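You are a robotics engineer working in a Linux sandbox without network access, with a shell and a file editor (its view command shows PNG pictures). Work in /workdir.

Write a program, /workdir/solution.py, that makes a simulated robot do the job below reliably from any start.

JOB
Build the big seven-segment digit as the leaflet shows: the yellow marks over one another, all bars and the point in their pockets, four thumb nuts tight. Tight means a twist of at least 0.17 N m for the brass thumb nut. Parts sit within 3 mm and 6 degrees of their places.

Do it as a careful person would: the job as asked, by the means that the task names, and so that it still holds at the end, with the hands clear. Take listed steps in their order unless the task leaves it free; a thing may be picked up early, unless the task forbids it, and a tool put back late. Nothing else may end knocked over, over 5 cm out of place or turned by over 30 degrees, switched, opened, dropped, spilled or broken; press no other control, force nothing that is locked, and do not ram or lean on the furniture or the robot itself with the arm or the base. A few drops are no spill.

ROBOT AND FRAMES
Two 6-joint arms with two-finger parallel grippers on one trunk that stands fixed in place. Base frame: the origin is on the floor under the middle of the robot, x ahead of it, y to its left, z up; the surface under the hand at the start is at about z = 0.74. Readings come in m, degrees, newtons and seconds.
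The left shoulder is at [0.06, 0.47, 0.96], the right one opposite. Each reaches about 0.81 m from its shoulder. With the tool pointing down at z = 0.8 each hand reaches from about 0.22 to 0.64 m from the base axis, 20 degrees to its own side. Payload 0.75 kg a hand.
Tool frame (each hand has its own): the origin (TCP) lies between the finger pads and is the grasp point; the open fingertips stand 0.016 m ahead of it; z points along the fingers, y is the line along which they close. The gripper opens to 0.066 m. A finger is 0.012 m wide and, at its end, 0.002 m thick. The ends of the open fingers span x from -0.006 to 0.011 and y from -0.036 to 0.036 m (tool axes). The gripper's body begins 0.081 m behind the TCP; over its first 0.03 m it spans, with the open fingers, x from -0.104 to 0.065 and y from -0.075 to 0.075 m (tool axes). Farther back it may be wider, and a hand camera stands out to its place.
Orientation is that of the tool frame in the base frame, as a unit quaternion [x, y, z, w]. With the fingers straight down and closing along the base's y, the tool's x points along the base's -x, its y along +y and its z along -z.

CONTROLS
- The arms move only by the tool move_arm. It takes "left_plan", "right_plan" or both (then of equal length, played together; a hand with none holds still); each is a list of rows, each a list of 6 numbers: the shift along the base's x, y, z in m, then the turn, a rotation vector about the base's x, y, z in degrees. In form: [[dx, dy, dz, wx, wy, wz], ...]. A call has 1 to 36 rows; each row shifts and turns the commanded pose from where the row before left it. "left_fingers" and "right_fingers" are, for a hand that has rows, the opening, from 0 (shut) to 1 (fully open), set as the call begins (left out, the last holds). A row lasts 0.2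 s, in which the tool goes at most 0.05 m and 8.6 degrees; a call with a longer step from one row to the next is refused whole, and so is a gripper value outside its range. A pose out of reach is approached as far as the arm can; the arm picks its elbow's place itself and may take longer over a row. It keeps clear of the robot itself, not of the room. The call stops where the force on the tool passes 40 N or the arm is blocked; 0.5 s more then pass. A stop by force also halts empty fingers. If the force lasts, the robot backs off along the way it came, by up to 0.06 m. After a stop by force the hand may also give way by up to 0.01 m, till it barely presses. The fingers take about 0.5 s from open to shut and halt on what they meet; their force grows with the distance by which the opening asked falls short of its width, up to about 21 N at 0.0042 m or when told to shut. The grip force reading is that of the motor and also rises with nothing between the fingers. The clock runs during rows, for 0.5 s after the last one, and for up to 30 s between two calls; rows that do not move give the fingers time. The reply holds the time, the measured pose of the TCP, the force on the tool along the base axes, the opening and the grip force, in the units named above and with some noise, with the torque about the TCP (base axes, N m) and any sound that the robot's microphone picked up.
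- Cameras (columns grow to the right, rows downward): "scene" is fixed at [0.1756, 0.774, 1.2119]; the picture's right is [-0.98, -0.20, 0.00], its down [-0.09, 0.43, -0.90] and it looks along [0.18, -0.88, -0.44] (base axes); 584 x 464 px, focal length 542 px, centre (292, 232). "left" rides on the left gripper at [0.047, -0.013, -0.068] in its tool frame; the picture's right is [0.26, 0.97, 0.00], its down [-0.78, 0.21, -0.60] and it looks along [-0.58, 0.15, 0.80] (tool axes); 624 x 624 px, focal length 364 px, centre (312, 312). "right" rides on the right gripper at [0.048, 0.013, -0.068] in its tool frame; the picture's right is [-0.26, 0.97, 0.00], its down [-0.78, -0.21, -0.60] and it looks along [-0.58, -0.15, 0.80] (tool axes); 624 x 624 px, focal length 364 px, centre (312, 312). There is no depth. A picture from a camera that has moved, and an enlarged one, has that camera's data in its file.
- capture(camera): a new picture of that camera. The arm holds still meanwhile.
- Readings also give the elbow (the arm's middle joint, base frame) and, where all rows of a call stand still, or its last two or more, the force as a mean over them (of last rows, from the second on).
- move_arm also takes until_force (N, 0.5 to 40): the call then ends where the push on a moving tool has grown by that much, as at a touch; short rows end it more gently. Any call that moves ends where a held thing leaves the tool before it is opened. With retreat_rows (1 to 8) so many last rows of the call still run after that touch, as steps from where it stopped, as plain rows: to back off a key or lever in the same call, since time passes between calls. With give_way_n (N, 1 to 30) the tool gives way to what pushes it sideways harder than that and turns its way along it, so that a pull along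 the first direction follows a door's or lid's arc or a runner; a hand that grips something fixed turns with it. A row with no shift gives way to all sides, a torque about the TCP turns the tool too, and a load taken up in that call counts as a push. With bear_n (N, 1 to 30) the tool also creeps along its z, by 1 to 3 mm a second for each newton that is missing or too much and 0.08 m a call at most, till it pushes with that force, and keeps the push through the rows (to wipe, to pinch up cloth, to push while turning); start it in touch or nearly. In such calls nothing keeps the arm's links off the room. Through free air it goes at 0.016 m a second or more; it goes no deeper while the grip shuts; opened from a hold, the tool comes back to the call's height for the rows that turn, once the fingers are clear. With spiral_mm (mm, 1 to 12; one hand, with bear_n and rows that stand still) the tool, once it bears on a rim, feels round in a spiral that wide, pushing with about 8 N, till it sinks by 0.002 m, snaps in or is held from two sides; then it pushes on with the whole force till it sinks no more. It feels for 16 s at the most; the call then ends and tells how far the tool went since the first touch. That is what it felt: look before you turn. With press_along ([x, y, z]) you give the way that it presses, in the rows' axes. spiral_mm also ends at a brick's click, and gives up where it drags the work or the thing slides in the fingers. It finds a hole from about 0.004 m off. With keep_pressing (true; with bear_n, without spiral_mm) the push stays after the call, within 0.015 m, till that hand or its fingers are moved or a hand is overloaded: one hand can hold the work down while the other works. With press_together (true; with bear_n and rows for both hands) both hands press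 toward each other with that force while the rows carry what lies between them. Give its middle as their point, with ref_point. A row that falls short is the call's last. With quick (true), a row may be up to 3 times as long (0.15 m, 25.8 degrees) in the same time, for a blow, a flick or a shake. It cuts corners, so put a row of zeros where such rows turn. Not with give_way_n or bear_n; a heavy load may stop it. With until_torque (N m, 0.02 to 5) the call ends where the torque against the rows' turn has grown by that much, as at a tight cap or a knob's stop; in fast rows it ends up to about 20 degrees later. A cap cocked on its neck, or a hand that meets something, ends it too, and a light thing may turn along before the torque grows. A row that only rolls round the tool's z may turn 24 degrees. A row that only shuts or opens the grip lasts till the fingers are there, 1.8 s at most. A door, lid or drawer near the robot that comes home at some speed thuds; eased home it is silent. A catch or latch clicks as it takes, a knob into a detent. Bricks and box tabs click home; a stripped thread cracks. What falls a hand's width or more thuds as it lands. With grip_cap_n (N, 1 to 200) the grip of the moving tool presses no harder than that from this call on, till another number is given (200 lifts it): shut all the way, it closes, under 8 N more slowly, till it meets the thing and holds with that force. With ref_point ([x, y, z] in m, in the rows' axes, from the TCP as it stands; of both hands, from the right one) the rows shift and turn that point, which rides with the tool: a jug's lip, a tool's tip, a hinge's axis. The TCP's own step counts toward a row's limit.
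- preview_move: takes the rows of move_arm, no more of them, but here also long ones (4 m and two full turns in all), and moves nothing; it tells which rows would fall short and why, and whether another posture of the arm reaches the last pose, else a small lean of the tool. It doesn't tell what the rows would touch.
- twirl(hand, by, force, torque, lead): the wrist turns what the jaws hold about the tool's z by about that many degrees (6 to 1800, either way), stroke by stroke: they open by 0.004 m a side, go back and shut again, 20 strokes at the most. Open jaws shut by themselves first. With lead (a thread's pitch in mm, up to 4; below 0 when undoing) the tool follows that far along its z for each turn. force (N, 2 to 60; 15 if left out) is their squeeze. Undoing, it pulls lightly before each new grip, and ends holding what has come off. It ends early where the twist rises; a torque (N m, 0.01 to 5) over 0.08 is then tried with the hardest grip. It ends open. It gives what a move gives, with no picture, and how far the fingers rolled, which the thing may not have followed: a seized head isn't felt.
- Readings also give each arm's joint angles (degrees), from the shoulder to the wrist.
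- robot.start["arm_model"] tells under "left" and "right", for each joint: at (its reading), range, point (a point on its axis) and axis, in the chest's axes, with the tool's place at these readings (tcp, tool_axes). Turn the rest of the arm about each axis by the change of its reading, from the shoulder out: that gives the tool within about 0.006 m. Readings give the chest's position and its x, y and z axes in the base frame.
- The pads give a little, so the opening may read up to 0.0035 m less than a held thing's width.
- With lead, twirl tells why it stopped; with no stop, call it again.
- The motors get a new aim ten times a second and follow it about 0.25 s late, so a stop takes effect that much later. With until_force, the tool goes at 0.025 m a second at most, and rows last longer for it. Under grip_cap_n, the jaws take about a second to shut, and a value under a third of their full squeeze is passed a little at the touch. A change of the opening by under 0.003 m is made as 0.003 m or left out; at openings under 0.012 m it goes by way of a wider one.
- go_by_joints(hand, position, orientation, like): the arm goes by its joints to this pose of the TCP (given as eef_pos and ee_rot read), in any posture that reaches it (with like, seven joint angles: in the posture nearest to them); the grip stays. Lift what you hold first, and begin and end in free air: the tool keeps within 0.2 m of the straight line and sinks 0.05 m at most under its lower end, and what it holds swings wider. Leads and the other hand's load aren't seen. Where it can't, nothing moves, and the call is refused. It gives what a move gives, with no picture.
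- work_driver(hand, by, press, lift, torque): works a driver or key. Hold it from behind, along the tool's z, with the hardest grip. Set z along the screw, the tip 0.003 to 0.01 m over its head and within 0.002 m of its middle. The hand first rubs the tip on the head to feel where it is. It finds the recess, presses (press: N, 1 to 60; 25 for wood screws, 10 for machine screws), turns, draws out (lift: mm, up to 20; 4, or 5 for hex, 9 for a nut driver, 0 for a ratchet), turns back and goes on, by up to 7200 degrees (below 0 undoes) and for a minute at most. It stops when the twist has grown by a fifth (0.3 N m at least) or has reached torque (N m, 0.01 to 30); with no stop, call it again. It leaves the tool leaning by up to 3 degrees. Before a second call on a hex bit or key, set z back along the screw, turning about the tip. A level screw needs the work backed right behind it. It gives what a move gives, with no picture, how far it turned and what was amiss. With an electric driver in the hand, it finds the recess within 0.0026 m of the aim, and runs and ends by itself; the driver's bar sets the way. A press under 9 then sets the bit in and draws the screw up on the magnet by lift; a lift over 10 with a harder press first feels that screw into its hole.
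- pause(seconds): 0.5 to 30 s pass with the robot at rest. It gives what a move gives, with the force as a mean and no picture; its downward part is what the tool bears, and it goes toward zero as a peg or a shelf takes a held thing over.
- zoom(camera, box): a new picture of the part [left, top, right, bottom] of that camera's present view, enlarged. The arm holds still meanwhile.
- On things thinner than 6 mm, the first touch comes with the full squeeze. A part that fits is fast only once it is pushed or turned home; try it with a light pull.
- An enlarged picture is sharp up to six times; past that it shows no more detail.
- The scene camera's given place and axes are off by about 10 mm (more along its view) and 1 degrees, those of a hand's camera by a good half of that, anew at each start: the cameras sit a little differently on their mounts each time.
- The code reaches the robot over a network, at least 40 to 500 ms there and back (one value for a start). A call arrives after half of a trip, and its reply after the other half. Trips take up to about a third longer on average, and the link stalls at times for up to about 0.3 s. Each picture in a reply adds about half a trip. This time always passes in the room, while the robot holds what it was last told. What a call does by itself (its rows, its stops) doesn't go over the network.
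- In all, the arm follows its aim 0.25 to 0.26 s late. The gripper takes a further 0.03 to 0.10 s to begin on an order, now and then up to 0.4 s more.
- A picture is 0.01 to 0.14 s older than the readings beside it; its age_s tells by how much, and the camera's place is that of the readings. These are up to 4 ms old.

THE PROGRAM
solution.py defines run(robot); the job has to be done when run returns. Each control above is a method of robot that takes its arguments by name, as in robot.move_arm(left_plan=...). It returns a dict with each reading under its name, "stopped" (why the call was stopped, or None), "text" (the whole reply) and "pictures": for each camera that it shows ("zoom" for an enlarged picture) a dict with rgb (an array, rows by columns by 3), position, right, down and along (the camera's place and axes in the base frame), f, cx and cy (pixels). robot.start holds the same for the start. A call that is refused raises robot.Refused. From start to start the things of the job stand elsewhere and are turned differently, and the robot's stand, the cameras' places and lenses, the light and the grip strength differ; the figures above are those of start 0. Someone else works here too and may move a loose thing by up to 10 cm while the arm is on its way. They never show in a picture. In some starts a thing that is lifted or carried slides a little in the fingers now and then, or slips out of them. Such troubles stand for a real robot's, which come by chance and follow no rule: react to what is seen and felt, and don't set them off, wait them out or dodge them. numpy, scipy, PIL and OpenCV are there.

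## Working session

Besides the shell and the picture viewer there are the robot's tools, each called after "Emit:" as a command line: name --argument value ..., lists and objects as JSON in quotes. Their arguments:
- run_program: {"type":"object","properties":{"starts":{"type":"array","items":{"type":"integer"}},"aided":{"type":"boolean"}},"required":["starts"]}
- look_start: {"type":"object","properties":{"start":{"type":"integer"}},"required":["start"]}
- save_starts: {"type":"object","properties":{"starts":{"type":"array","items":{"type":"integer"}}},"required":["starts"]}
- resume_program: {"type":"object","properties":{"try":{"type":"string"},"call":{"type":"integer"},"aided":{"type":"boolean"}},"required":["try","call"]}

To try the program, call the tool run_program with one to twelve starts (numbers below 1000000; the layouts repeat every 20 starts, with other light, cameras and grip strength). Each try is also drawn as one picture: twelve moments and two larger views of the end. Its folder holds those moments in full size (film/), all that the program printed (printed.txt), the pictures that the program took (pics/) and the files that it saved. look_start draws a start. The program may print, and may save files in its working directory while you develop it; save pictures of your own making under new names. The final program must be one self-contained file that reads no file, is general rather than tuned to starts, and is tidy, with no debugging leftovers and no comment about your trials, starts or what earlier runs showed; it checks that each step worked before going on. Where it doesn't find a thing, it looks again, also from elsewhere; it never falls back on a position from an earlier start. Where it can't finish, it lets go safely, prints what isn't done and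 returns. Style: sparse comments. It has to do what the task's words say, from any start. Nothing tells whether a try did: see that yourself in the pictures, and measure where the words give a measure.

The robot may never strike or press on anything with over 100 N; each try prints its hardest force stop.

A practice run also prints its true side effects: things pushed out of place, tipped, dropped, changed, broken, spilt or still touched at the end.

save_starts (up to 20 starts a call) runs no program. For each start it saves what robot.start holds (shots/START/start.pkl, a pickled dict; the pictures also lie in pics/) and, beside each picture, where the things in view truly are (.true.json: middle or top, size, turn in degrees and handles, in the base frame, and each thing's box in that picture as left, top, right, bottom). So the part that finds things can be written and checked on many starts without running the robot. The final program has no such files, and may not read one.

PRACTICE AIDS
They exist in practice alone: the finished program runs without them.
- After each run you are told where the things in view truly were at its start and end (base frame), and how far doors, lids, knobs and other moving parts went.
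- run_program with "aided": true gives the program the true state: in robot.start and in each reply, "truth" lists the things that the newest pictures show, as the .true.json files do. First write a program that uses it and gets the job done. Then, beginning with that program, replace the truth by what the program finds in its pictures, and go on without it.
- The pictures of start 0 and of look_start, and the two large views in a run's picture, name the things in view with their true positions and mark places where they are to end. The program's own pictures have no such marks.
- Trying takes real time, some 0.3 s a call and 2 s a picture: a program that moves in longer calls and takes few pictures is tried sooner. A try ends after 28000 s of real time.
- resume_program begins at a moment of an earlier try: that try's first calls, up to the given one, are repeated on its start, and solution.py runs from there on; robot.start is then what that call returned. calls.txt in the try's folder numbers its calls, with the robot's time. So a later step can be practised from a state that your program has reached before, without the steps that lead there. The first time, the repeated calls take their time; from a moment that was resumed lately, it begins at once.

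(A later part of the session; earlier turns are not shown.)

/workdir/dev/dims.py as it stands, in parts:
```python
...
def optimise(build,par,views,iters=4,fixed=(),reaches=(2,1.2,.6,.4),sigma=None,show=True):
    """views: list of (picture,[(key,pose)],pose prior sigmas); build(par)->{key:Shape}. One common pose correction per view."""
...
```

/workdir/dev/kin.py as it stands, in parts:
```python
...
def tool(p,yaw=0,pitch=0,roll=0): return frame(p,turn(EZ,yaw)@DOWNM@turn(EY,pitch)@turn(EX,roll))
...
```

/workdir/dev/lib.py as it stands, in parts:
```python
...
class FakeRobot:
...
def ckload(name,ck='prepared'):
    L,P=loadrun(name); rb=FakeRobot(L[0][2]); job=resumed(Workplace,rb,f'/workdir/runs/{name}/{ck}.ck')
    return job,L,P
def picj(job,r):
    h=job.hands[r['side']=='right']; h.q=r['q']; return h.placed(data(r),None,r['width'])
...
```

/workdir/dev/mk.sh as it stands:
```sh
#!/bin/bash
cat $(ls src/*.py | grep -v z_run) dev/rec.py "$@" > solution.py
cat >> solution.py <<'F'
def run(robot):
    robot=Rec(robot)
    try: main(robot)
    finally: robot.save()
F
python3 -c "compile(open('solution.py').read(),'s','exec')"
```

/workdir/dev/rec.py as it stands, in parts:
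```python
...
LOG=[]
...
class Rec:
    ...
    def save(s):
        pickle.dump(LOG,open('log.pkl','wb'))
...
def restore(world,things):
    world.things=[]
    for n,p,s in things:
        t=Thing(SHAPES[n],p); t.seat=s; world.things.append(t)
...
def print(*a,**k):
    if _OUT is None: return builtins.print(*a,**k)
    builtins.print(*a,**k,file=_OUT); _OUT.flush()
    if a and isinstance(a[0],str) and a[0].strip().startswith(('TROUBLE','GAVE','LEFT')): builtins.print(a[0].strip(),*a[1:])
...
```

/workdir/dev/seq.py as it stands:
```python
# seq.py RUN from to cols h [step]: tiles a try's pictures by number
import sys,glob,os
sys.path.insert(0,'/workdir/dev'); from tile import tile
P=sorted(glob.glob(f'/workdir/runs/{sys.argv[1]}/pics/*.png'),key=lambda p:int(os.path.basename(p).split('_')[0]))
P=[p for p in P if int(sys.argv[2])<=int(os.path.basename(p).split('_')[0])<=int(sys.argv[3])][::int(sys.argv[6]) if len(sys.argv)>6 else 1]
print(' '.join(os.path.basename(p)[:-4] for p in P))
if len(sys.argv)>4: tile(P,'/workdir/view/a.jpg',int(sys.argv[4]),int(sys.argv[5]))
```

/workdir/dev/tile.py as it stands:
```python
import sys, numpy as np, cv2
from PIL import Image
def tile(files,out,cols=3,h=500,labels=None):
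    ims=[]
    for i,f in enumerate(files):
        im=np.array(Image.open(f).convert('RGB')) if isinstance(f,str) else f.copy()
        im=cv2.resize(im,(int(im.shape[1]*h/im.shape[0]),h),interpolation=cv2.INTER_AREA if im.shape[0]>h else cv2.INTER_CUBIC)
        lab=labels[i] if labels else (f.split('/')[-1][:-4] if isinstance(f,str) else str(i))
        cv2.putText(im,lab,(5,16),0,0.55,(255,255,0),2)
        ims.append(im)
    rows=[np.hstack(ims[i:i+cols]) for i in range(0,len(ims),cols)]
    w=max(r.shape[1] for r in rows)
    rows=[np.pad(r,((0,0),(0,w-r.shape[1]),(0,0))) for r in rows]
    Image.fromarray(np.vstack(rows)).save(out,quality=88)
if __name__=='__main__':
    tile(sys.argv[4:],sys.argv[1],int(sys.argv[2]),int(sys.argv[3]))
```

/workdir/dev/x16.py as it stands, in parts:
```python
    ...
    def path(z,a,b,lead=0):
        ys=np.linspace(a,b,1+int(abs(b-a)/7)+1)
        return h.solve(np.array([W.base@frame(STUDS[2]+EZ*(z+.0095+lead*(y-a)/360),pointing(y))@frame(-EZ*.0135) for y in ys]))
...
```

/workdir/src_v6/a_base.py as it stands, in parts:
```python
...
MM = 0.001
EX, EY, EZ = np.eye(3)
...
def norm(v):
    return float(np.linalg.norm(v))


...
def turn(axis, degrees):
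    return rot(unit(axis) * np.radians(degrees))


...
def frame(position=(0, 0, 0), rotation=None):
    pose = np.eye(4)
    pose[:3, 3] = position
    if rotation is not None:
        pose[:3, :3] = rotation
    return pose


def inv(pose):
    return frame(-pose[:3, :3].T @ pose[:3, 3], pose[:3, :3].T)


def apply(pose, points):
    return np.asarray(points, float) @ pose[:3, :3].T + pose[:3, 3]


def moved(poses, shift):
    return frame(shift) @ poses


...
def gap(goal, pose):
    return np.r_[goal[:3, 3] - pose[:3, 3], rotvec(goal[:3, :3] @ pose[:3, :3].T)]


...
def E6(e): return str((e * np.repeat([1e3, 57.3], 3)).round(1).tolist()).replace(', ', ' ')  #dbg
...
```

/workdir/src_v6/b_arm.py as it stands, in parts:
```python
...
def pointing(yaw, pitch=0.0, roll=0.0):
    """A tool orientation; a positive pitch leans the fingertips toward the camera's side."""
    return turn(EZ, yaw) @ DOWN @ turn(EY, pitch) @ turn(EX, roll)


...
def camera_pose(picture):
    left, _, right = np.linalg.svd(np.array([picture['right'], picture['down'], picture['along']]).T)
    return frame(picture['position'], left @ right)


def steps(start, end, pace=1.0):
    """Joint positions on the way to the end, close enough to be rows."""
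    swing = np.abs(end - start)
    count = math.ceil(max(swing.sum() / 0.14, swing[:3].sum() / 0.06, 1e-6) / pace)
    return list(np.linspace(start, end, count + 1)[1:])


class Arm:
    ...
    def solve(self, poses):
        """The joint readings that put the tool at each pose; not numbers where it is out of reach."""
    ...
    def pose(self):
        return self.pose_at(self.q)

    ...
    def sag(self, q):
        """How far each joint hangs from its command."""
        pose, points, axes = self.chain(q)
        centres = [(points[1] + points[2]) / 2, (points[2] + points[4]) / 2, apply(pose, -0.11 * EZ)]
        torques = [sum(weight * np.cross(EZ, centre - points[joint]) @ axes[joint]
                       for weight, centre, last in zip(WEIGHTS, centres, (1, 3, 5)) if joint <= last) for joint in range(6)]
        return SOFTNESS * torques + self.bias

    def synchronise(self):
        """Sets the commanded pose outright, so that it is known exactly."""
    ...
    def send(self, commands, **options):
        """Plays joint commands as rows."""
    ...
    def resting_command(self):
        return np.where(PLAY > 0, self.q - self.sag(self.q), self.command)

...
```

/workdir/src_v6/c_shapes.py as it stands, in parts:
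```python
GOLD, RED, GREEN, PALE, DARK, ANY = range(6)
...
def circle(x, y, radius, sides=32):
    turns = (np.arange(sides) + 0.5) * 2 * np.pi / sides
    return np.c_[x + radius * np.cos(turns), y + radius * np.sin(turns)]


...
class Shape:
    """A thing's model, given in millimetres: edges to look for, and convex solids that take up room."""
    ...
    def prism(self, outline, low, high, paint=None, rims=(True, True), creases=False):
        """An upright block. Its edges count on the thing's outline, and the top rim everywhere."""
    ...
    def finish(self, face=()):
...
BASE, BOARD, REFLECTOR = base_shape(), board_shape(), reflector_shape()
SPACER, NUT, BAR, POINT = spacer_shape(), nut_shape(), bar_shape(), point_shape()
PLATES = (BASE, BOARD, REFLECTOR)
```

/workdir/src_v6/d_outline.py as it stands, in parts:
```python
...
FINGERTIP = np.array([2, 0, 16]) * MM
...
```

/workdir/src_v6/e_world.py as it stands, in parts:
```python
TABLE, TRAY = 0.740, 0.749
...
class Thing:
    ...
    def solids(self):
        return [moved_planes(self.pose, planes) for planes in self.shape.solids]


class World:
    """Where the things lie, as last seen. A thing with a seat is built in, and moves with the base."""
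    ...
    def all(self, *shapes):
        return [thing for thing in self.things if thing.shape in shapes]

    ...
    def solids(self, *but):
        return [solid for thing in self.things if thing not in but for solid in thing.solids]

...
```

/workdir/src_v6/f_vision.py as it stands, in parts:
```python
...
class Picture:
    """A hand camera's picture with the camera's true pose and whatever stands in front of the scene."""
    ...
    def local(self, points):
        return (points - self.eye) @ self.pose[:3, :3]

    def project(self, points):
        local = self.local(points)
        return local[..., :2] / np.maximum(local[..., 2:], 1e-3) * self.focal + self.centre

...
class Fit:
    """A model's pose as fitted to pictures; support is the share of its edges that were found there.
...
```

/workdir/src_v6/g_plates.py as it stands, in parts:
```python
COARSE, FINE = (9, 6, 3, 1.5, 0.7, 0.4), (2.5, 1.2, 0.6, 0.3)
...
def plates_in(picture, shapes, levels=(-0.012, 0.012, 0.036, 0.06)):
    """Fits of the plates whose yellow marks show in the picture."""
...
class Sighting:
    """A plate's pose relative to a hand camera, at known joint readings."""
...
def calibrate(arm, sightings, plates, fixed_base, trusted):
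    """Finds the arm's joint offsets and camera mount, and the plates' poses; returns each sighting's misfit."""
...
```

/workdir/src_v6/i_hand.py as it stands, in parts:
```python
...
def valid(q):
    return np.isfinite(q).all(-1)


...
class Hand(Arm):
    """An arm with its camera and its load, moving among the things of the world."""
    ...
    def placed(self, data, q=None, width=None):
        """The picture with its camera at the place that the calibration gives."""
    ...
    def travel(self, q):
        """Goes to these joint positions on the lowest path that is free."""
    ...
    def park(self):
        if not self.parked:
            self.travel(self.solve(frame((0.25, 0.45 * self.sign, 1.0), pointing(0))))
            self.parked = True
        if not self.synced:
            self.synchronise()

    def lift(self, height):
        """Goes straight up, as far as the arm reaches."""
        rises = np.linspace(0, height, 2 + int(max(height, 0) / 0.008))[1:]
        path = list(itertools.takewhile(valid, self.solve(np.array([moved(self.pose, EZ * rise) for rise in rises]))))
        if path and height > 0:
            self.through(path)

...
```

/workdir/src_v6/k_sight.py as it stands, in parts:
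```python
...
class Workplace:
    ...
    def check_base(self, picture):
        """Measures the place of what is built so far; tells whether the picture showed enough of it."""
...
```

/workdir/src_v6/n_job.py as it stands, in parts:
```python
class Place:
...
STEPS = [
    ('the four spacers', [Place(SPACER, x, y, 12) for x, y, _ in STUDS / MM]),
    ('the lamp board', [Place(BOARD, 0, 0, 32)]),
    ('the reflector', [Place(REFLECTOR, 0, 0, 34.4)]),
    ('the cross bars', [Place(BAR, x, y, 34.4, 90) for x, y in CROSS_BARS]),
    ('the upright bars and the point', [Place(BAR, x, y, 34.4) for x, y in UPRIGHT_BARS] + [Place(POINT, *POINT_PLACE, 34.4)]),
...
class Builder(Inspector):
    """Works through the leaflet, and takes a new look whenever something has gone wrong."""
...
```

```bash
cd /workdir && cat > dev/x43.py <<'E'
def main(robot):
    job=Builder(robot); rng=np.random.default_rng(1)
    for h in job.hands: h.synchronise()
    job.hands[0].park(); h=job.hands[1]
    def probe(tag):
        c=h.command.copy(); out=[]
        for s in (1,-1):
            h.send(steps(h.command,c+s*np.radians([1.5,-1.8,-1.8,0,0,2]))*1+[c+s*np.radians([1.5,-1.8,-1.8,0,0,2])]); out.append(np.degrees(h.q-h.command-h.sag(h.q)))
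        h.send(steps(h.command,c))
        print(tag,np.degrees(h.q).round().astype(int),'mid',((out[0]+out[1])/2).round(1),'band',(abs(out[0]-out[1])/2).round(1)[[0,1,2,5]])
    far=h.solve(frame((.55,-.02,.89),pointing(90,15)))
    if not valid(far): far=np.radians([50,46,52,0,62,0])
    h.travel(far); probe('far')
    for rnd in range(5):
        for k in range(7):
            q=h.solve(frame((rng.uniform(.35,.52),rng.uniform(-.4,-.2),rng.uniform(.9,.95)),pointing(rng.uniform(-180,180),rng.uniform(-30,30))))
            if valid(q):
                q[5]=(1 if h.q[5]<0 else -1)*rng.uniform(1.2,2.6); h.travel(q)
        h.travel(far); probe('after')
    q=h.q.copy(); h.command=h.resting_command(); h.synchronise(); print('sync moved',np.degrees(h.q-q).round(2),LOG[-1][0]); probe('synced')
    h.lift(.08)
E
dev/mk.sh dev/x43.py
```

```text
(no output)
```

Emit:
run_program --starts '[744,506,612]' --aided true

```text
start 744: the program ran to its end; ended at 365 s after 85 calls; force stops 0; side effects: none; picture: runs/043_start744/film.png
truly, at the start (base frame, m): green lamp board middle [0.404, 0.122, 0.764], turned 92.0 degrees; black reflector middle [0.485, -0.185, 0.759], turned -90.0 degrees; red decimal point middle [0.551, -0.37, 0.76], turned 90.0 degrees; red segment bar middle [0.395, -0.295, 0.76], turned -90.0 degrees; red segment bar middle [0.395, -0.37, 0.76], turned -90.0 degrees; red segment bar middle [0.447, -0.295, 0.76], turned -90.0 degrees; red segment bar middle [0.449, -0.384, 0.76], turned 127.0 degrees; red segment bar middle [0.499, -0.295, 0.76], turned -90.0 degrees; red segment bar middle [0.499, -0.37, 0.76], turned -90.0 degrees; red segment bar middle [0.55, -0.326, 0.76], turned -179.0 degrees; white spacer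 middle [0.401, 0.232, 0.759], turned 90.0 degrees; white spacer middle [0.456, 0.374, 0.75], turned 0.0 degrees; white spacer middle [0.517, 0.37, 0.747], turned 180.0 degrees; white spacer middle [0.569, 0.232, 0.759], turned 90.0 degrees; brass thumb nut middle [0.407, 0.349, 0.756], turned 136.0 degrees; brass thumb nut middle [0.514, 0.311, 0.756], turned -29.0 degrees
truly, at the end (base frame, m): green lamp board middle [0.404, 0.122, 0.764], turned 92.0 degrees; black reflector middle [0.485, -0.185, 0.759], turned -90.0 degrees; red decimal point middle [0.551, -0.37, 0.76], turned 90.0 degrees; red segment bar middle [0.395, -0.295, 0.76], turned -90.0 degrees; red segment bar middle [0.395, -0.37, 0.76], turned -90.0 degrees; red segment bar middle [0.447, -0.295, 0.76], turned -90.0 degrees; red segment bar middle [0.449, -0.384, 0.76], turned 127.0 degrees; red segment bar middle [0.499, -0.295, 0.76], turned -90.0 degrees; red segment bar middle [0.499, -0.37, 0.76], turned -90.0 degrees; red segment bar middle [0.55, -0.326, 0.76], turned -179.0 degrees; white spacer middle [0.401, 0.232, 0.759], turned 90.0 degrees; white spacer middle [0.456, 0.374, 0.75], turned 0.0 degrees; white spacer middle [0.517, 0.37, 0.747], turned 180.0 degrees; white spacer middle [0.569, 0.232, 0.759], turned 90.0 degrees; brass thumb nut middle [0.407, 0.349, 0.756], turned 136.0 degrees; brass thumb nut middle [0.514, 0.311, 0.756], turned -29.0 degrees

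start 506: the program ran to its end; ended at 366 s after 85 calls; force stops 0; side effects: none; picture: runs/043_start506/film.png
truly, at the start (base frame, m): green lamp board middle [0.485, 0.125, 0.765], turned -90.0 degrees; black reflector middle [0.485, -0.185, 0.759], turned -90.0 degrees; red decimal point middle [0.57, -0.296, 0.76], turned -34.0 degrees; red segment bar middle [0.395, -0.295, 0.76], turned -90.0 degrees; red segment bar middle [0.395, -0.37, 0.76], turned -90.0 degrees; red segment bar middle [0.447, -0.295, 0.76], turned -90.0 degrees; red segment bar middle [0.455, -0.363, 0.76], turned -81.0 degrees; red segment bar middle [0.499, -0.295, 0.76], turned -90.0 degrees; red segment bar middle [0.575, -0.389, 0.76], turned -126.0 degrees; red segment bar middle [0.549, -0.341, 0.76], turned 174.0 degrees; white spacer middle [0.513, 0.337, 0.759], turned -18.0 degrees; white spacer middle [0.529, 0.209, 0.759], turned 9.0 degrees; white spacer middle [0.536, 0.26, 0.759], turned 46.0 degrees; white spacer middle [0.561, 0.227, 0.759], turned -22.0 degrees; brass thumb nut middle [0.423, 0.298, 0.756], turned -14.0 degrees; brass thumb nut middle [0.436, 0.374, 0.747], turned -2.0 degrees
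truly, at the end (base frame, m): green lamp board middle [0.485, 0.125, 0.765], turned -90.0 degrees; black reflector middle [0.485, -0.185, 0.759], turned -90.0 degrees; red decimal point middle [0.57, -0.296, 0.76], turned -34.0 degrees; red segment bar middle [0.395, -0.295, 0.76], turned -90.0 degrees; red segment bar middle [0.395, -0.37, 0.76], turned -90.0 degrees; red segment bar middle [0.447, -0.295, 0.76], turned -90.0 degrees; red segment bar middle [0.455, -0.363, 0.76], turned -81.0 degrees; red segment bar middle [0.499, -0.295, 0.76], turned -90.0 degrees; red segment bar middle [0.575, -0.389, 0.76], turned -126.0 degrees; red segment bar middle [0.549, -0.341, 0.76], turned 174.0 degrees; white spacer middle [0.513, 0.337, 0.759], turned -18.0 degrees; white spacer middle [0.529, 0.209, 0.759], turned 9.0 degrees; white spacer middle [0.536, 0.26, 0.759], turned 46.0 degrees; white spacer middle [0.561, 0.227, 0.759], turned -22.0 degrees; brass thumb nut middle [0.423, 0.298, 0.756], turned -14.0 degrees; brass thumb nut middle [0.436, 0.374, 0.747], turned -2.0 degrees

start 612: the program ran to its end; ended at 370 s after 85 calls; force stops 0; side effects: none; picture: runs/043_start612/film.png
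truly, at the start (base frame, m): green lamp board middle [0.485, 0.075, 0.765], turned -90.0 degrees; black reflector middle [0.485, -0.235, 0.759], turned -90.0 degrees; red decimal point middle [0.573, -0.393, 0.76], turned 33.0 degrees; red segment bar middle [0.395, -0.345, 0.76], turned -90.0 degrees; red segment bar middle [0.395, -0.42, 0.76], turned -90.0 degrees; red segment bar middle [0.447, -0.345, 0.76], turned -90.0 degrees; red segment bar middle [0.447, -0.42, 0.76], turned -90.0 degrees; red segment bar middle [0.499, -0.345, 0.76], turned -90.0 degrees; red segment bar middle [0.518, -0.435, 0.76], turned -25.0 degrees; red segment bar middle [0.551, -0.345, 0.76], turned -90.0 degrees; white spacer middle [0.401, 0.182, 0.759], turned 90.0 degrees; white spacer middle [0.498, 0.237, 0.759], turned 74.0 degrees; white spacer middle [0.441, 0.24, 0.759], turned -138.0 degrees; white spacer middle [0.332, 0.276, 0.747], turned -90.0 degrees; brass thumb nut middle [0.422, 0.295, 0.756], turned -113.0 degrees; brass thumb nut middle [0.538, 0.221, 0.756], turned -179.0 degrees
truly, at the end (base frame, m): green lamp board middle [0.485, 0.075, 0.765], turned -90.0 degrees; black reflector middle [0.485, -0.235, 0.759], turned -90.0 degrees; red decimal point middle [0.573, -0.393, 0.76], turned 33.0 degrees; red segment bar middle [0.395, -0.345, 0.76], turned -90.0 degrees; red segment bar middle [0.395, -0.42, 0.76], turned -90.0 degrees; red segment bar middle [0.447, -0.345, 0.76], turned -90.0 degrees; red segment bar middle [0.447, -0.42, 0.76], turned -90.0 degrees; red segment bar middle [0.499, -0.345, 0.76], turned -90.0 degrees; red segment bar middle [0.518, -0.435, 0.76], turned -25.0 degrees; red segment bar middle [0.551, -0.345, 0.76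], turned -90.0 degrees; white spacer middle [0.401, 0.182, 0.759], turned 90.0 degrees; white spacer middle [0.441, 0.24, 0.759], turned -138.0 degrees; white spacer middle [0.332, 0.276, 0.747], turned -90.0 degrees; brass thumb nut middle [0.422, 0.295, 0.756], turned -113.0 degrees; brass thumb nut middle [0.538, 0.221, 0.756], turned -179.0 degrees; brass thumb nut middle [0.5, 0.325, 0.747], turned -107.0 degrees
```

```bash
cd /workdir && cp solution_v6.py solution.py && for s in 744 506 612; do echo == $s; cat runs/043_start$s/out.txt; done
```

```text
== 744
far [50 48 52  0 62 -1] mid [-0.   0.1  0.1  0.1  0.   0.1] band [0.1 0.9 0.2 0.2]
after [50 47 53  0 61  0] mid [-0.3  0.   0.3  0.2  0.1 -0.3] band [0.1 1.  0.2 0.1]
after [50 48 52  0 62  0] mid [-0.1  0.1 -0.3  0.1  0.3 -0.1] band [0.1 1.  0.1 0.4]
after [50 47 53  0 62  0] mid [ 0.   0.1  0.1  0.1  0.1 -0. ] band [0.2 0.9 0.5 0.4]
after [50 48 52  0 62  0] mid [-0.   0.2 -0.2  0.1  0.1  0. ] band [0.1 0.9 0.1 0.1]
after [50 47 52  0 62  0] mid [-0.1 -0.1 -0.   0.2  0.2 -0.2] band [0.2 0.8 0.4 0.4]
sync moved [-0.02  0.01 -0.18  0.04  0.01 -0.  ] go_by_joints
synced [50 48 53  0 62 -1] mid [-0.   0.   0.1  0.1  0.1  0.1] band [0.1 1.  0.1 0.5]
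== 506
far [50 48 52  0 62 -1] mid [-0.1  0.   0.3  0.  -0.1 -0.3] band [0.1 0.8 0.4 0.2]
after [50 47 52  0 62  0] mid [-0.  -0.1  0.2 -0.   0.  -0.1] band [0.  0.8 0.4 0.1]
after [50 47 52  0 62 -1] mid [ 0.  -0.   0.3 -0.  -0.1  0.1] band [0.1 1.  0.  0.3]
after [50 48 52  0 62 -1] mid [ 0.1  0.1  0.1 -0.   0.1  0.1] band [0.1 0.9 0.3 0.2]
after [50 47 52  0 62  0] mid [-0.  -0.1  0.3  0.  -0.  -0.2] band [0.1 1.  0.  0.3]
after [50 48 52  0 62  0] mid [ 0.1  0.1 -0.1 -0.1  0.2 -0. ] band [0.1 0.9 0.2 0.2]
sync moved [ 0.   -0.09  0.01  0.07  0.    0.02] go_by_joints
synced [50 49 52  0 62  0] mid [-0.  -0.   0.5  0.1 -0.3 -0.1] band [0.1 0.8 0.3 0.5]
== 612
far [50 48 52  0 62 -1] mid [-0.   0.   0.1 -0.1  0.1 -0. ] band [0.2 0.9 0.3 0.5]
after [50 47 53  0 62  0] mid [-0.1  0.   0.1 -0.   0.1 -0.1] band [0.1 0.9 0.2 0.1]
after [50 48 51  0 62  0] mid [ 0.   0.   0.5  0.1 -0.1 -0.2] band [0.2 0.7 0.3 0.3]
after [50 47 52  0 62  0] mid [ 0.1  0.   0.1 -0.   0.  -0.1] band [0.3 0.5 1.  0.4]
after [50 48 51  0 63 -1] mid [ 0.1  0.2 -0.3 -0.1  0.4  0.2] band [0.2 0.9 0.1 0.4]
after [50 47 52  0 62 -1] mid [ 0.1 -0.3  0.6 -0.1 -0.1 -0. ] band [0.2 1.  0.2 0.2]
sync moved [ 0.01 -0.02 -0.08 -0.11 -0.47  0.01] go_by_joints
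synced [50 48 52  0 62 -1] mid [ 0.1 -0.1  0.3 -0.2  0.  -0. ] band [0.2 1.1 0.1 0.5]
```

```bash
cd /workdir && cat src/m_nuts.py; cat dev/dims.py | head -40; cat dev/smoke.py | head -60
```

```text
NUT_SEAT, THREAD_TOP, THREAD_PITCH = 0.0545, 0.0605, 0.001
SURELY_FREE, SNUG, AMPLE, UTMOST = np.array([5.3, 6.1, 6.9, 9]) * 360
PINCH, STROKE_OPENING = 0.008, 0.04
FIRM_TWIST, FIRM_STROKES, CLOSING_STROKES = 0.2, 3, 2


def turning_done(nut):
    """The most that a nut at this height can have been turned, in degrees."""
    return max(THREAD_TOP + 1.3 * MM - nut.seat[2, 3], 0) / THREAD_PITCH * 360


def turning_left(nut):
    """About how far a nut at this height has still to be turned, in degrees."""
    return (nut.seat[2, 3] - NUT_SEAT) / THREAD_PITCH * 360


class Tightener(Carrier):
    """Screws nuts down, stroke by stroke; a leaning hand swings around the stud."""

    def sight_nut(self, nut, picture):
        """Measures a nut's height on its stud and follows the tray if that has crept; tells how well the nut was seen."""
        others = self.world.solids(nut)
        fit = max((Fit(NUT, [picture], guess, (1, 1, 1, 0.3, 0.3, 8), FINE, others) for guess in turned(nut.pose, (0, 10, 20))),
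                  key=lambda fit: fit.support)
        print(f'nut s{fit.support:.2f}', (gap(fit.pose, nut.pose)[:3] * 1e3).round(1), f'z{(fit.pose[2, 3] - TRAY) * 1e3:.1f}', end=' ')  #dbg
        if fit.support > 0.5:
            shift = gap(fit.pose, nut.pose)[:3]
            nut.seat = moved(nut.seat, shift * EZ)
            self.world.put_base(moved(self.world.base, shift * (1, 1, 0)))
            if turning_left(nut) < 360:
                nut.enough = min(nut.enough, max(nut.turned + turning_left(nut) + 400, AMPLE))
        return fit.support

    def swing(self, strokes, nut, start, end, opening=None):
        """Swings the hand around the nut from one heading to another; gives the joint positions on the way."""
        yaws = np.linspace(start, end, 2 + int(abs(end - start) / (6.1 if strokes.pitch else 7.1)))
        way = strokes.hand.solve(turning_poses(apply(nut.pose, EZ * PINCH), strokes.pitch, yaws))
        strokes.hand.through(way[1:], 3, strokes.play, opening)
        return way

    def swing_back(self, strokes, nut, start, end):
        """Swings with open fingers, and learns from it how far the arm's joints stay behind."""
        way = self.swing(strokes, nut, start, end, STROKE_OPENING)
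        for joint, (step, short) in enumerate(zip(way[-1, :3] - way[-2, :3], way[-1] - strokes.hand.q)):
            if abs(step) > np.radians(0.15):
                entry = int(step > 0), joint
                strokes.play[entry] = np.clip(strokes.play[entry] + 0.6 * short * np.sign(step), 0, np.radians(2))

    def stroke(self, strokes, nut, start, end):
        """Grips and turns; tells whether the nut held against it, by its twist or by forcing the hand aside."""
        hand, centre = strokes.hand, apply(nut.pose, EZ * PINCH)
        print(E6(hand.error(turning_poses(centre, strokes.pitch, [start])[0], PINCH_POINT)), end=' ')  #dbg
        hand.settle(turning_poses(centre, strokes.pitch, [start])[0], PINCH_POINT, 2.5 * MM)
        hand.fingers(0)
        if abs(hand.width - 0.023) > 0.003:
            raise Trouble('the nut was missed')
        before = apply(hand.pose, PINCH_POINT)
        nut.turned += start - end
        nut.seat[2, 3] = max(nut.seat[2, 3] - (start - end) / 360 * THREAD_PITCH, min(nut.seat[2, 3], NUT_SEAT))
        self.world.put_base(self.world.base)
        self.swing(strokes, nut, start, end)
        twist = hand.torque[2] + np.cross(hand.pose[:3, 3] - centre, hand.force)[2]
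        aside = norm((apply(hand.pose, PINCH_POINT) - before)[:2])
        nut.twist = max(nut.twist, twist)
        print(f'tw {twist:.2f} as {aside * 1e3:.1f} w{hand.width * 1e3:.1f}', E6(hand.error(turning_poses(centre, strokes.pitch, [end])[0], PINCH_POINT)), hand.force, np.degrees(strokes.play[[1, 0], [1, 2]]), end=' ')  #dbg
        if hand.width < 0.012:
            raise Trouble('the fingers slipped off the nut')
        return twist > FIRM_TWIST or aside > 3.5 * MM

    def run_down(self, strokes, nut):
        """Turns till the nut holds against several strokes or, where that is not felt, well past the thread's end.

        How much twist the pads pass on depends on where they meet the nut's flats, so the last strokes are staggered.
        """
        firm, held, shifts, yaw, sighted, best_seen = 0, False, 0, strokes.finish, nut.turned, 0
        truthshot(strokes.hand, nut, 'before')  #dbg
        while nut.closing < CLOSING_STROKES:
            down = nut.closing > 0 or nut.turned >= (SNUG if firm >= FIRM_STROKES else min(nut.enough, UTMOST))
            free, shifts = min(SURELY_FREE - nut.turned, turning_left(nut) + 180), shifts + (down or not held)
            start, end = strokes.next(free, firm, shifts)
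            print('\n  ', round(nut.turned), f'e{end - strokes.finish:.0f} c{down:d}', end=' ')  #dbg
            self.swing_back(strokes, nut, yaw, start)
            if nut.turned > 2100: truthshot(strokes.hand, nut, 'mid')  #dbg
            if nut.turned - sighted >= (200 if free > 60 else 120) or firm:
                seen, sighted = self.sight_nut(nut, strokes.hand.snap()), nut.turned
                best_seen = max(best_seen, seen)
                if seen < 0.68 * best_seen:
                    raise Trouble('the nut has moved with the tray')
            nut.closing += down
            held = self.stroke(strokes, nut, start, end) and free <= 60
            firm, yaw = max(firm + (1 if held else -1), 0), end
        print('firm', firm)  #dbg

    def tighten(self, nut, whim):
        low = apply(self.world.base, np.r_[nut.seat[:2, 3], NUT_SEAT + PINCH])
        strokes = plan_strokes(self.hands, self.world, nut, low, STROKE_OPENING, whim)
        if not strokes:
            raise Trouble('no hand can turn the nut')
        hand = self.use(strokes.hand)
        print('\nstrokes', hand.side, strokes.pitch, round(strokes.first - strokes.last), round(strokes.finish - strokes.last), f'c{len(LOG) + BASECALL[0]}', (self.world.base[:2, 3] * 1e3).round(1), round(yaw_of(self.world.base), 1))  #dbg
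        hand.fingers(STROKE_OPENING)
        hand.travel(hand.solve(turning_poses(low + EZ * 0.035, strokes.pitch, [strokes.finish])[0]))
        picture = hand.snap()
        self.check_base(picture)
        if self.sight_nut(nut, picture) < 0.5:
            raise Trouble('the nut is not on its stud')
        hand.sink(turning_poses(apply(nut.pose, EZ * PINCH), strokes.pitch, [strokes.finish])[0], PINCH_POINT, 0.0, 1.5 * MM)
        self.run_down(strokes, nut)
        hand.fingers(STROKE_OPENING)
        truthshot(hand, nut, 'after')  #dbg
        hand.lift(0.04)
        picture = hand.snap()
        self.sight_nut(nut, picture)
        nut.tight = turning_left(nut) < 3 * 360
        if not nut.tight:
            nut.turned, nut.enough, nut.closing = turning_done(nut), np.inf, 0
            raise Trouble('the nut has not run down its thread')
        print(f'A nut is down after {nut.turned / 360:.1f} turns of the fingers, with a twist of up to {nut.twist:.2f} N m.')
        if not self.check_base(picture):
            self.relocate_base()
from lib import *
def optimise(build,par,views,iters=4,fixed=(),reaches=(2,1.2,.6,.4),sigma=None,show=True):
    """views: list of (picture,[(key,pose)],pose prior sigmas); build(par)->{key:Shape}. One common pose correction per view."""
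    keys=[k for k in par if k not in fixed]; par=dict(par); p0=dict(par)
    views=[[v[0],list(v[1]),v[2]] for v in views]
    for reach in reaches:
        S=build(par); D={}
        for k in keys:
            S2=build({**par,k:par[k]+1e-3}); D[k]={n:(S2[n].points-S[n].points)/1e-3 if S2[n].points.shape==S[n].points.shape else S[n].points*0 for n in S}
        H=np.zeros((len(keys),)*2); g=np.zeros(len(keys)); keep=[]; allres=[]
        for v in views:
            pic,items,sig=v; rows=[]; c=np.mean([p[:3,3] for n,p in items],0)
            for n,pose in items:
                ch,o=visible_edges(S[n],pose,pic)
                if len(ch)<6: continue
                t=find_edges(S[n],pose,pic,ch,o,reach*MM); push=t[:,3:6]
                rows.append(np.c_[t[:,:3],push,np.cross(apply(pose,S[n].points[ch])-c,push),np.array([((D[k][n][ch]@pose[:3,:3].T)*push).sum(1) for k in keys]).T])
            t=np.concatenate(rows); off,qu,tol=t[:,:3].T; J=t[:,3:9]; B=t[:,9:]; pr=np.diag(1/(np.array(sig)*np.repeat([MM,np.pi/180],3))**2); x=np.zeros(6)
            for _ in range(5):
                w=qu/(1+((off-J@x)/tol)**2); w*=min(1,60/w.sum()); A=np.linalg.inv(J.T@(J*w[:,None])+pr); x=A@(J.T@(w*off))
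            C=J.T@(B*w[:,None]); H+=B.T@(B*w[:,None])-C.T@A@C; g+=B.T@(w*off)-C.T@x; keep.append((v,c,x,A@C)); allres+=list(abs(off-J@x)[qu>.3])
        H+=np.eye(len(keys))*.3; d=np.linalg.solve(H,g)
        for k,s in zip(keys,d): par[k]+=s
        for v,c,x,AC in keep:
            x=x-AC@d; M=frame(c+x[:3],rot(x[3:]))@frame(-c); v[1]=[(n,M@p) for n,p in v[1]]
    sd=np.sqrt(np.diag(np.linalg.inv(H)))
    if show: print('res',np.percentile(allres,[50,80]).round(2),' '.join(f'{k}={par[k]:.2f}({s:.2f})' for k,s in zip(keys,sd)))
    return par,views
exec(open("lib.py").read())
import random
name=sys.argv[1]; random.seed(int(sys.argv[2])); RATE=float(sys.argv[3])
L,P=loadrun(name)
class Sim:
    class Refused(Exception): pass
    def __init__(s,start):
        s.start=start; s.width={'left':.066,'right':.066}; s.n=0; s.rows=0; s.twist=0
        for p in start['pictures'].values(): p.setdefault('rgb',np.zeros((624,624,3),'u1'))
    def reply(s):
        r=dict(stopped=None,pictures={}); s.n+=1
        for h in job.hands:
            sd=h.side; q=s.q[sd]; T=h.forward(q)
            r.update({sd+'_joint angles':np.insert(np.degrees(q),2,0).round(1),sd+'_eef_pos':T[:3,3],sd+'_ee_rot':Rotation.from_matrix(T[:3,:3]).as_quat(),sd+'_gripper_width':s.width[sd],sd+'_grasp_force':15,sd+'_force':[0,0,0],sd+'_torque':[0,0,s.twist]})
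        return r
    def go_by_joints(s,**k): return s.reply()
    def move_arm(s,**k):
        sd='left' if 'left_plan' in k else 'right'; h=job.hands[sd=='right']
        plan=np.array(k[sd+'_plan']); s.rows+=len(plan)
        assert np.linalg.norm(plan[:,:3],axis=1).max()<=.05 and np.linalg.norm(plan[:,3:],axis=1).max()<=8.6,plan
        c=h.solve(moved(h.aim,h.shift))+h.offset
        assert np.isfinite(c).all()
        q=s.q[sd]; want=c+h.sag(c); d=want-q
        s.q[sd]=q+np.sign(d)*np.maximum(np.abs(d)-PLAY,0)
        if sd+'_fingers' in k:
            w=k[sd+'_fingers']*.066
            if w==0:
                tip=apply(h.pose,FINGERTIP); t=min(job.world.things,key=lambda t:norm(t.middle-tip)+(.03 if t.shape in PLATES else 0)+(t.shape is BASE))
                w=s.expect
            s.width[sd]=w
        r=s.reply()
        if h.held and random.random()<RATE: r['stopped']='the held thing left the tool'; s.width[sd]=0; r[sd+'_gripper_width']=0
        elif random.random()<RATE/3: r['stopped']='force'
        return r
    def pic(s,camera):
        h=job.hands[camera=='right']; C=h.forward(s.q[camera])@h.nominal_mount
        return dict(rgb=np.zeros((8,8,3),'u1').repeat(78,0).repeat(78,1),f=364,cx=312,cy=312,position=C[:3,3],right=C[:3,0],down=C[:3,1],along=C[:3,2])
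    def capture(s,camera): s.n+=1; return dict(pictures={camera:s.pic(camera)})
    def zoom(s,camera,box): s.n+=1; return dict(pictures={'zoom':s.pic(camera)})
sim=Sim(L[0][2]); job=resumed(Builder,sim,f'/workdir/runs/{name}/step0.ck'); sim.q={h.side:h.q for h in job.hands}
TRUE=[(t.shape,t.pose.copy()) for t in job.world.things]
class Fit:
    def __init__(s,shape,pictures,guess,*a,**k):
        s.shape,s.pose,s.support,s.matches=shape,guess.copy(),(.9 if random.random()>RATE*3 else .3),100
def observe(self,picture,groups=GROUPS):
    for shapes in groups:
        for t in self.world.loose(*shapes):
            if in_view(picture,t,.5) and not any(h.held is t for h in self.hands): self.world.forget(t); self.world.things.append(Thing(t.shape,t.pose))
        for sh in shapes:
            if len(self.world.loose(sh))<self.missing(sh):
                c=[p for s_,p in TRUE if s_ is sh and all(norm(p[:3,3]-t.pose[:3,3])>.01 for t in self.world.loose(sh))]
                if c: self.world.things.append(Thing(sh,random.choice(c)))
Workplace.observe=observe
Workplace.plate_in=lambda self,p,shape: self.world.all(shape)[0].pose if self.world.all(shape) else None
_pick=Carrier.pick
def pick(self,thing,plan,e): sim.expect=plan.width-MM; return _pick(self,thing,plan,e)
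Carrier.pick=pick
_stroke=Tightener.stroke
def stroke(self,st,nut,a,b): sim.expect=.023; sim.twist=.3 if nut.turned>2100 else 0; return _stroke(self,st,nut,a,b)
Tightener.stroke=stroke
```

```bash
cd /workdir/dev && cat > t_point2.py <<'E'
from dims import *
import pickle
V=[]
for name in [os.path.basename(d) for d in sorted(glob.glob('/workdir/runs/039_*')+glob.glob('/workdir/runs/040_*')+glob.glob('/workdir/runs/037_*')+glob.glob('/workdir/runs/033_*'))]:
    if not os.path.exists(f'/workdir/runs/{name}/step5.ck'): continue
    job,L,P=ckload(name,'step5')
    idx=[i for i,r in enumerate(P) if r.get('held') and r['held'][0]=='point']
    if not idx: continue
    for i in range(idx[0]-2,idx[-1]+2):
        r=P[i]; p=picj(job,r); W=World(); restore(W,r['things']); pt=W.all(POINT)
        if not pt: continue
        oth=W.solids(pt[0]); kind='tray' if i<idx[0] else 'seated' if i>idx[-1] else 'hover' if (i-idx[0])%2==0 else 'bottom'
        if kind in('hover','bottom'): pose=p.tool@r['held'][1]; kind='bottom' if pose[2,3]<TRAY+.042 else 'hover'
        else: pose=pt[0].pose
        if kind=='tray':
            W2=World(); restore(W2,P[idx[0]-1]['things']); pose=W2.all(POINT)[0].pose
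        V.append((name,kind,p,pose,oth))
for v in V: v[2].data=None; v[2].rgb=v[2].rgb.astype('f2')
pickle.dump([(n,k,p.__dict__,T,o) for n,k,p,T,o in V],open('/tmp/pointviews.pkl','wb')); print(len(V))
E
time python3 t_point2.py
```

```text
238
real	0m17.653s
user	0m15.526s
sys	0m2.059s
```

```bash
cd /workdir/dev && cat > t_point3.py <<'E'
from dims import *
import pickle
def load():
    V=[]
    for n,k,d,T,o in pickle.load(open('/tmp/pointviews.pkl','rb')):
        p=Picture.__new__(Picture); p.__dict__=d; p.rgb=p.rgb.astype('f4'); V.append((n,k,p,T,o))
    return V
def build(a):
    s=Shape('point',RED,1.5)
    s.prism(circle(0,0,a['r']),a['z0'],a['z1'])
    s.prism(circle(0,0,a['rc']),a['z1'],a['zc'],rims=(False,True),creases=True)
    s.prism(circle(0,0,a['rs']),a['zs'],a['z0'],rims=(True,False),creases=True)
    return {'p':s.finish()}
if __name__=='__main__':
    V=load(); par=dict(r=7,z0=10,z1=21,rc=6.3,zc=21.9,rs=5,zs=1)
    for kinds in (('tray',),('hover',),('tray','hover')):
        views=[(p,[('p',T)],(2,2,.3,.2,.2,.01) if k=='tray' else (1,1,.7,1,1,.01)) for n,k,p,T,o in V if k in kinds]
        optimise(build,par,views,reaches=(1,.6,.4,.3,.3))
    ims=[]
    for n,k,p,T,o in [v for v in V if v[1]=='tray'][1:16:2]:
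        c=p.project(apply(T,POINT.middle)); h=int(.015*p.focal/p.local(T[:3,3])[2]); x0,y0=np.clip(c.astype(int)-h,0,None)
        ims.append(cv2.resize(np.clip(p.rgb[y0:y0+2*h,x0:x0+2*h],0,255).astype('u1'),(350,350)))
    Image.fromarray(np.vstack([np.hstack(ims[:4]),np.hstack(ims[4:8])])).save('/workdir/view/a.jpg',quality=88)
E
time python3 t_point3.py
```

```text
res [0.31 0.81] r=6.89(0.02) z0=11.66(0.46) z1=23.39(0.42) rc=6.87(0.02) zc=23.50(0.42) rs=4.98(0.04) zs=3.89(0.50)
res [0.69 2.2 ] r=6.64(0.02) z0=6.96(0.28) z1=22.34(0.24) rc=6.51(0.02) zc=22.56(0.24) rs=5.04(0.03) zs=1.55(0.29)
res [0.36 1.02] r=7.05(0.01) z0=7.86(0.21) z1=20.25(0.18) rc=7.01(0.01) zc=20.37(0.18) rs=5.10(0.02) zs=0.19(0.22)
real	0m6.424s
user	0m5.611s
sys	0m0.974s
```

View /workdir/view/a.jpg

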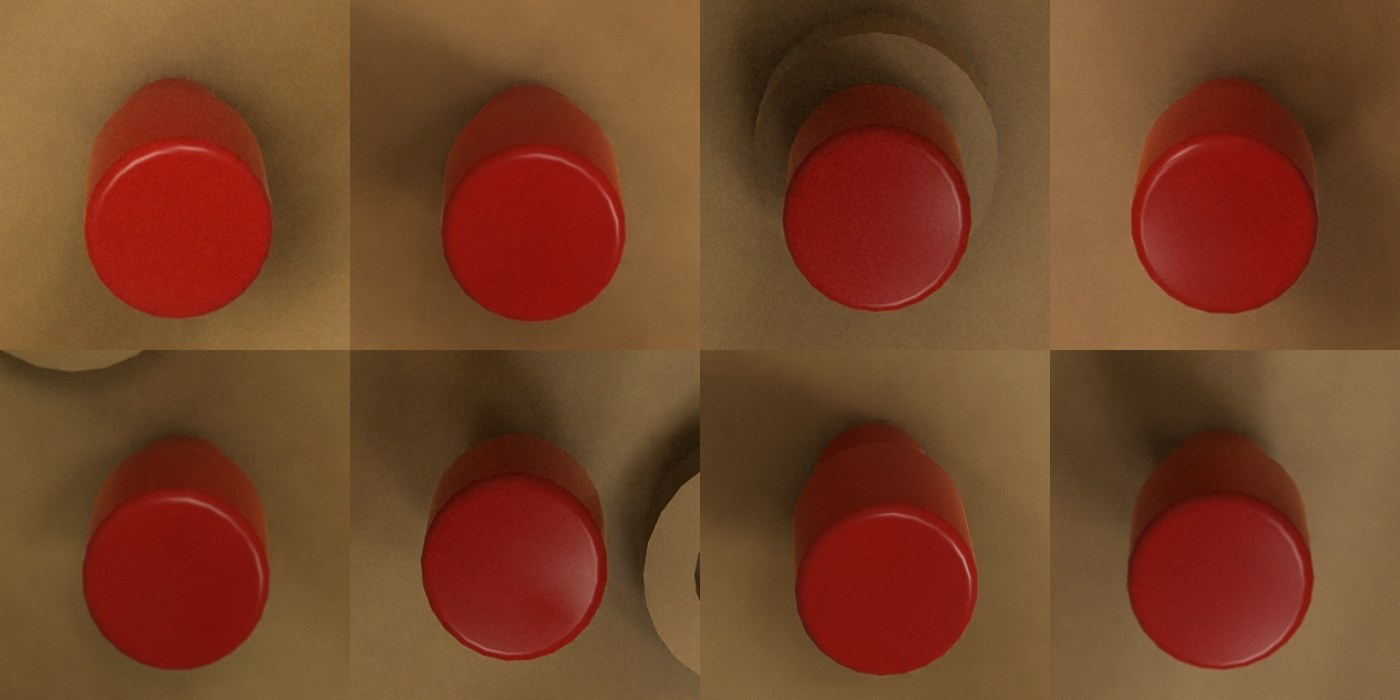

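```bash
cd /workdir/dev && cat > t_point4.py <<'E'
from t_point3 import *
from multiprocessing import Pool
cv2.setNumThreads(1)
V=[v for v in load() if v[1] in('hover','bottom')]
def swing(tool,pose,slide,sw):
    pivot=tool@frame(FINGERTIP-EZ*3*MM); return moved(pivot@frame(rotation=turn(EY,sw))@inv(pivot)@pose,-EZ*slide*MM)
def one(job):
    i,sl,sw=job; n,k,p,T,o=V[i]; tool=p.tool; G=swing(tool,T,sl,sw)
    att=lambda a,b: Fit(POINT,[p],swing(tool,G,a,b),(1,.5,1,1,1.2,1),FINE,o,tool[:3,:3])
    def e(f):
        g=gap(f.pose,T); return (f.support,f.matches,norm(g[:2])*1e3,g[2]*1e3,np.degrees(norm(g[3:5])))
    return k,sl,sw,n,e(att(0,0)),[[e(att(a,b)) for a in(-4,0,3,6) for b in B] for B in((-12,-6,0,6,12),(-40,-30,-20,20,30,40))]
if __name__=='__main__':
    J=[(i,sl,sw) for i in range(len(V)) for sl,sw in((0,0),(0,12),(0,-12),(0,30),(0,-30),(4,0),(-4,0)) if (sl,sw)==(0,0) or i%3==0]
    with Pool(os.cpu_count()) as P: R=P.map(one,J)
    pickle.dump(R,open('/tmp/pointfits.pkl','wb')); print(len(R))
E
nproc; time OMP_NUM_THREADS=1 OPENBLAS_NUM_THREADS=1 timeout 560 python3 t_point4.py
```

```text
2
295
real	1m8.130s
user	2m10.983s
sys	0m0.960s
```

```bash
cd /workdir/dev && cat > t_point5.py <<'E'
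import pickle,numpy as np
np.set_printoptions(suppress=True,linewidth=220,precision=2)
R=pickle.load(open('/tmp/pointfits.pkl','rb'))
def rule(first,sets,T=(.75,.6),gain=.15,more=0):
    f=first
    for t,S in zip(T,sets):
        if f[0]<t:
            o=max([s for s in S if s[1]>more*f[1]],key=lambda s:s[0],default=f)
            f=o if o[0]>max(f[0]+gain,.6) else f
    return f
for k in('hover','bottom'):
    print(k)
    for c in((0,0),(0,12),(0,-12),(0,30),(0,-30),(4,0),(-4,0)):
        S=[r for r in R if r[0]==k and r[1:3]==c]; s=f'{str(c):9s} n{len(S)} first s{np.percentile([r[4][0] for r in S],[0,50,100])}'
        for kw in(dict(),dict(more=1),dict(more=1.15),dict(T=(.6,.5),more=1),dict(T=(2,2)),dict(T=(2,2),more=1.15)):
            F=np.array([rule(r[4],r[5],**kw) for r in S]); s+=f' | {((F[:,4]>8)|(F[:,2]>2.5)|(abs(F[:,3])>3)).sum():2d} t{np.median(F[:,4]):4.1f}'
        print(s)
E
python3 t_point5.py
```

```text
hover
(0, 0)    n49 first s[0.14 0.74 0.87] |  4 t 1.8 |  4 t 1.8 |  4 t 1.8 |  4 t 1.8 |  4 t 1.8 |  4 t 1.8
(0, 12)   n16 first s[0.08 0.7  0.87] |  2 t 4.4 |  2 t 4.4 |  2 t 4.4 |  2 t 4.4 |  2 t 4.4 |  2 t 4.4
(0, -12)  n16 first s[0.25 0.56 0.66] |  3 t 2.2 |  3 t 2.2 |  3 t 2.2 |  6 t 3.2 |  3 t 2.2 |  3 t 2.2
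(0, 30)   n16 first s[0.19 0.3  0.43] |  4 t 4.0 |  4 t 4.0 |  4 t 4.0 |  4 t 4.0 |  4 t 3.6 |  4 t 3.6
(0, -30)  n16 first s[0.22 0.4  0.65] | 10 t28.9 | 10 t28.9 | 10 t28.9 | 12 t29.6 |  8 t 4.6 |  8 t 4.6
(4, 0)    n16 first s[0.19 0.73 0.87] |  2 t 2.2 |  2 t 2.2 |  2 t 2.2 |  2 t 2.2 |  2 t 2.2 |  2 t 2.2
(-4, 0)   n16 first s[0.16 0.64 0.81] |  4 t 2.1 |  4 t 2.1 |  4 t 2.1 |  4 t 2.2 |  4 t 2.1 |  4 t 2.1
bottom
(0, 0)    n48 first s[0.67 0.85 0.99] |  1 t 2.0 |  1 t 2.0 |  1 t 2.0 |  0 t 1.8 |  1 t 2.0 |  1 t 2.0
(0, 12)   n17 first s[0.71 0.83 0.9 ] |  7 t 7.4 |  7 t 7.4 |  7 t 7.4 |  8 t 7.4 |  7 t 7.4 |  7 t 7.4
(0, -12)  n17 first s[0.57 0.71 1.  ] | 10 t 8.7 | 10 t 8.7 | 11 t 9.0 | 12 t 9.2 |  7 t 5.5 |  8 t 6.5
(0, 30)   n17 first s[0.43 0.52 0.67] | 12 t13.5 | 11 t12.4 | 11 t10.9 | 15 t28.4 |  6 t 5.5 |  3 t 3.2
(0, -30)  n17 first s[0.34 0.5  0.75] | 13 t15.1 | 13 t15.1 | 13 t15.1 | 16 t29.6 |  6 t 3.7 |  8 t 6.6
(4, 0)    n17 first s[0.69 0.82 0.98] |  1 t 0.8 |  0 t 0.8 |  0 t 0.8 |  0 t 0.8 |  5 t 1.1 |  0 t 0.8
(-4, 0)   n17 first s[0.68 0.84 0.98] |  0 t 2.2 |  0 t 2.2 |  0 t 2.2 |  0 t 2.2 |  0 t 2.2 |  0 t 2.2
```

Emit:
save_starts --starts '[755]'

```text
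shots/755: start.pkl, pics/000_scene.true.json, pics/000_right.true.json, pics/000_left.true.json
```

```bash
cd /workdir && python3 dev/seq.py 042_start755 0 70; grep -o 'red decimal[^;]*;' -r runs/042_start755/*.txt | head
```

```text
000_scene 000_left 000_right 009_left 013_left 016_left 019_left 023_left 026_left 028_left 031_left 034_left 037_left 039_left 045_right 048_right 051_right 054_right 056_right 059_right 063_right 065_right 068_right 070_right
```

```bash
cd /workdir/dev && cat > t_755.py <<'E'
from lib import *
D='/workdir/runs/042_start755/pics/'
def dat(n):
    f=glob.glob(D+f'{n:03d}_*.json')[0]; d=json.load(open(f)); d['rgb']=np.array(Image.open(f[:-4]+'png').convert('RGB')); return d
st=pickle.load(open('/workdir/shots/755/start.pkl','rb')); W=World(); A={s:Hand(FakeRobot(st),s,W) for s in('left','right')}
def pic(a,n,w=.066):
    d=dat(n); q=a.solve(moved(camera_pose(d)@inv(a.nominal_mount),a.shift))+a.offset; a.q=q; return a.placed(d,q,w)
if not os.path.exists('/tmp/755.pkl'):
    plates={}
    for side,N in(('left',(9,13,16,19,23,26,28,31)),('right',(45,48,51,54,56,59,63,65))):
        a=A[side]; S=[]
        for n in N:
            p=pic(a,n)
            for sh,f in plates_in(p,PLATES).items(): S.append(Sighting(p,f)); plates.setdefault(sh,f.pose)
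        calibrate(a,S,plates,side=='right',False)
        for reaches in(COARSE[1:],FINE):
            S=[Sighting(p,f) for p in [pic(a,n) for n in N] for sh,g in plates.items() for f in [Fit(sh,[p],g,(5,5,5,1.5,1.5,1.5),reaches)] if f.support>.6 and f.matches>70]
            m=calibrate(a,S,plates,side=='right',True)
        print(side,len(m),np.median(m))
    pickle.dump(({s:(a.offset,a.mount,a.shift) for s,a in A.items()},plates[BASE]),open('/tmp/755.pkl','wb'))
c,base=pickle.load(open('/tmp/755.pkl','rb'))
for s in c: A[s].offset,A[s].mount,A[s].shift=c[s]
for _,ps in [(0,[Place(BASE,0,0,0)])]+STEPS[:5]:
    for pl in ps:
        if pl.shape is not POINT: t=Thing(pl.shape,base@pl.seat); t.seat=pl.seat; W.things.append(t)
job=Builder.__new__(Builder); job.world=W; job.hands=list(A.values()); job.setbacks=0; a=A['right']
if __name__=='__main__':
    def fitg(p,G,oth):
        tool=p.tool
        def att(slide,swing):
            pivot=tool@frame(FINGERTIP-EZ*3*MM); return Fit(POINT,[p],moved(pivot@frame(rotation=turn(EY,swing))@inv(pivot)@tool@G,-EZ*slide*MM),(1,.5,1,1,1.2,1),FINE,oth,tool[:3,:3])
        f=att(0,0); print('   first s%.2f n%.0f'%(f.support,f.matches),E6(gap(inv(tool)@f.pose,G)))
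        for doubtful,swings in((.75,(-12,-6,0,6,12)),(.6,(-40,-30,-20,20,30,40))):
            if f.support<doubtful:
                o=max((att(s,w) for s in(-4,0,3,6) for w in swings),key=lambda f:f.support); print('   other s%.2f n%.0f'%(o.support,o.matches),E6(gap(inv(tool)@o.pose,G)))
                f=o if o.support>max(f.support+.15,.6) else f
        print('   at',E6(gap(f.pose,W.base@STEPS[4][1][-1].seat))); return inv(tool)@f.pose
    p=pic(a,949,.0124); job.check_base(p); print()
    G=inv(p.tool)@moved(W.base@STEPS[4][1][-1].seat,EZ*(p.tool[2,3]-pic(a,962,.0124).tool[2,3])); G[:3,3]=np.array([2,0,13.5])*MM-G[:3,:3]@(EZ*16.5*MM)
    for n in(949,962,965,978):
        print(n); G=fitg(pic(a,n,.0124),G,W.solids())
E
python3 t_755.py
```

```text
left 20 1.5600045882871347
right 20 1.814875983056863
base s0.54 n47 [1.7 -2.1 0.2 -0.1 0.0 -1.7] 
949
   first s0.76 n24 [-0.1 0.1 -0.1 0.1 -0.1 -0.1]
   at [-3.1 0.4 34.2 0.1 -0.1 0.1]
962
   first s0.70 n15 [-0.3 -0.1 -0.0 -0.1 -0.5 -0.0]
   other s0.89 n13 [-1.5 0.5 6.6 0.5 -7.0 0.1]
   at [-1.1 0.6 -4.7 6.2 -0.1 -0.4]
965
   first s0.75 n16 [-2.4 -0.4 -0.5 -0.2 -5.5 -0.1]
   at [0.4 -0.9 35.4 0.6 0.2 -0.5]
978
   first s0.81 n16 [-0.6 -0.2 0.3 0.9 -1.7 0.3]
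   at [-0.0 -0.0 1.7 -0.6 -1.1 0.4]
```

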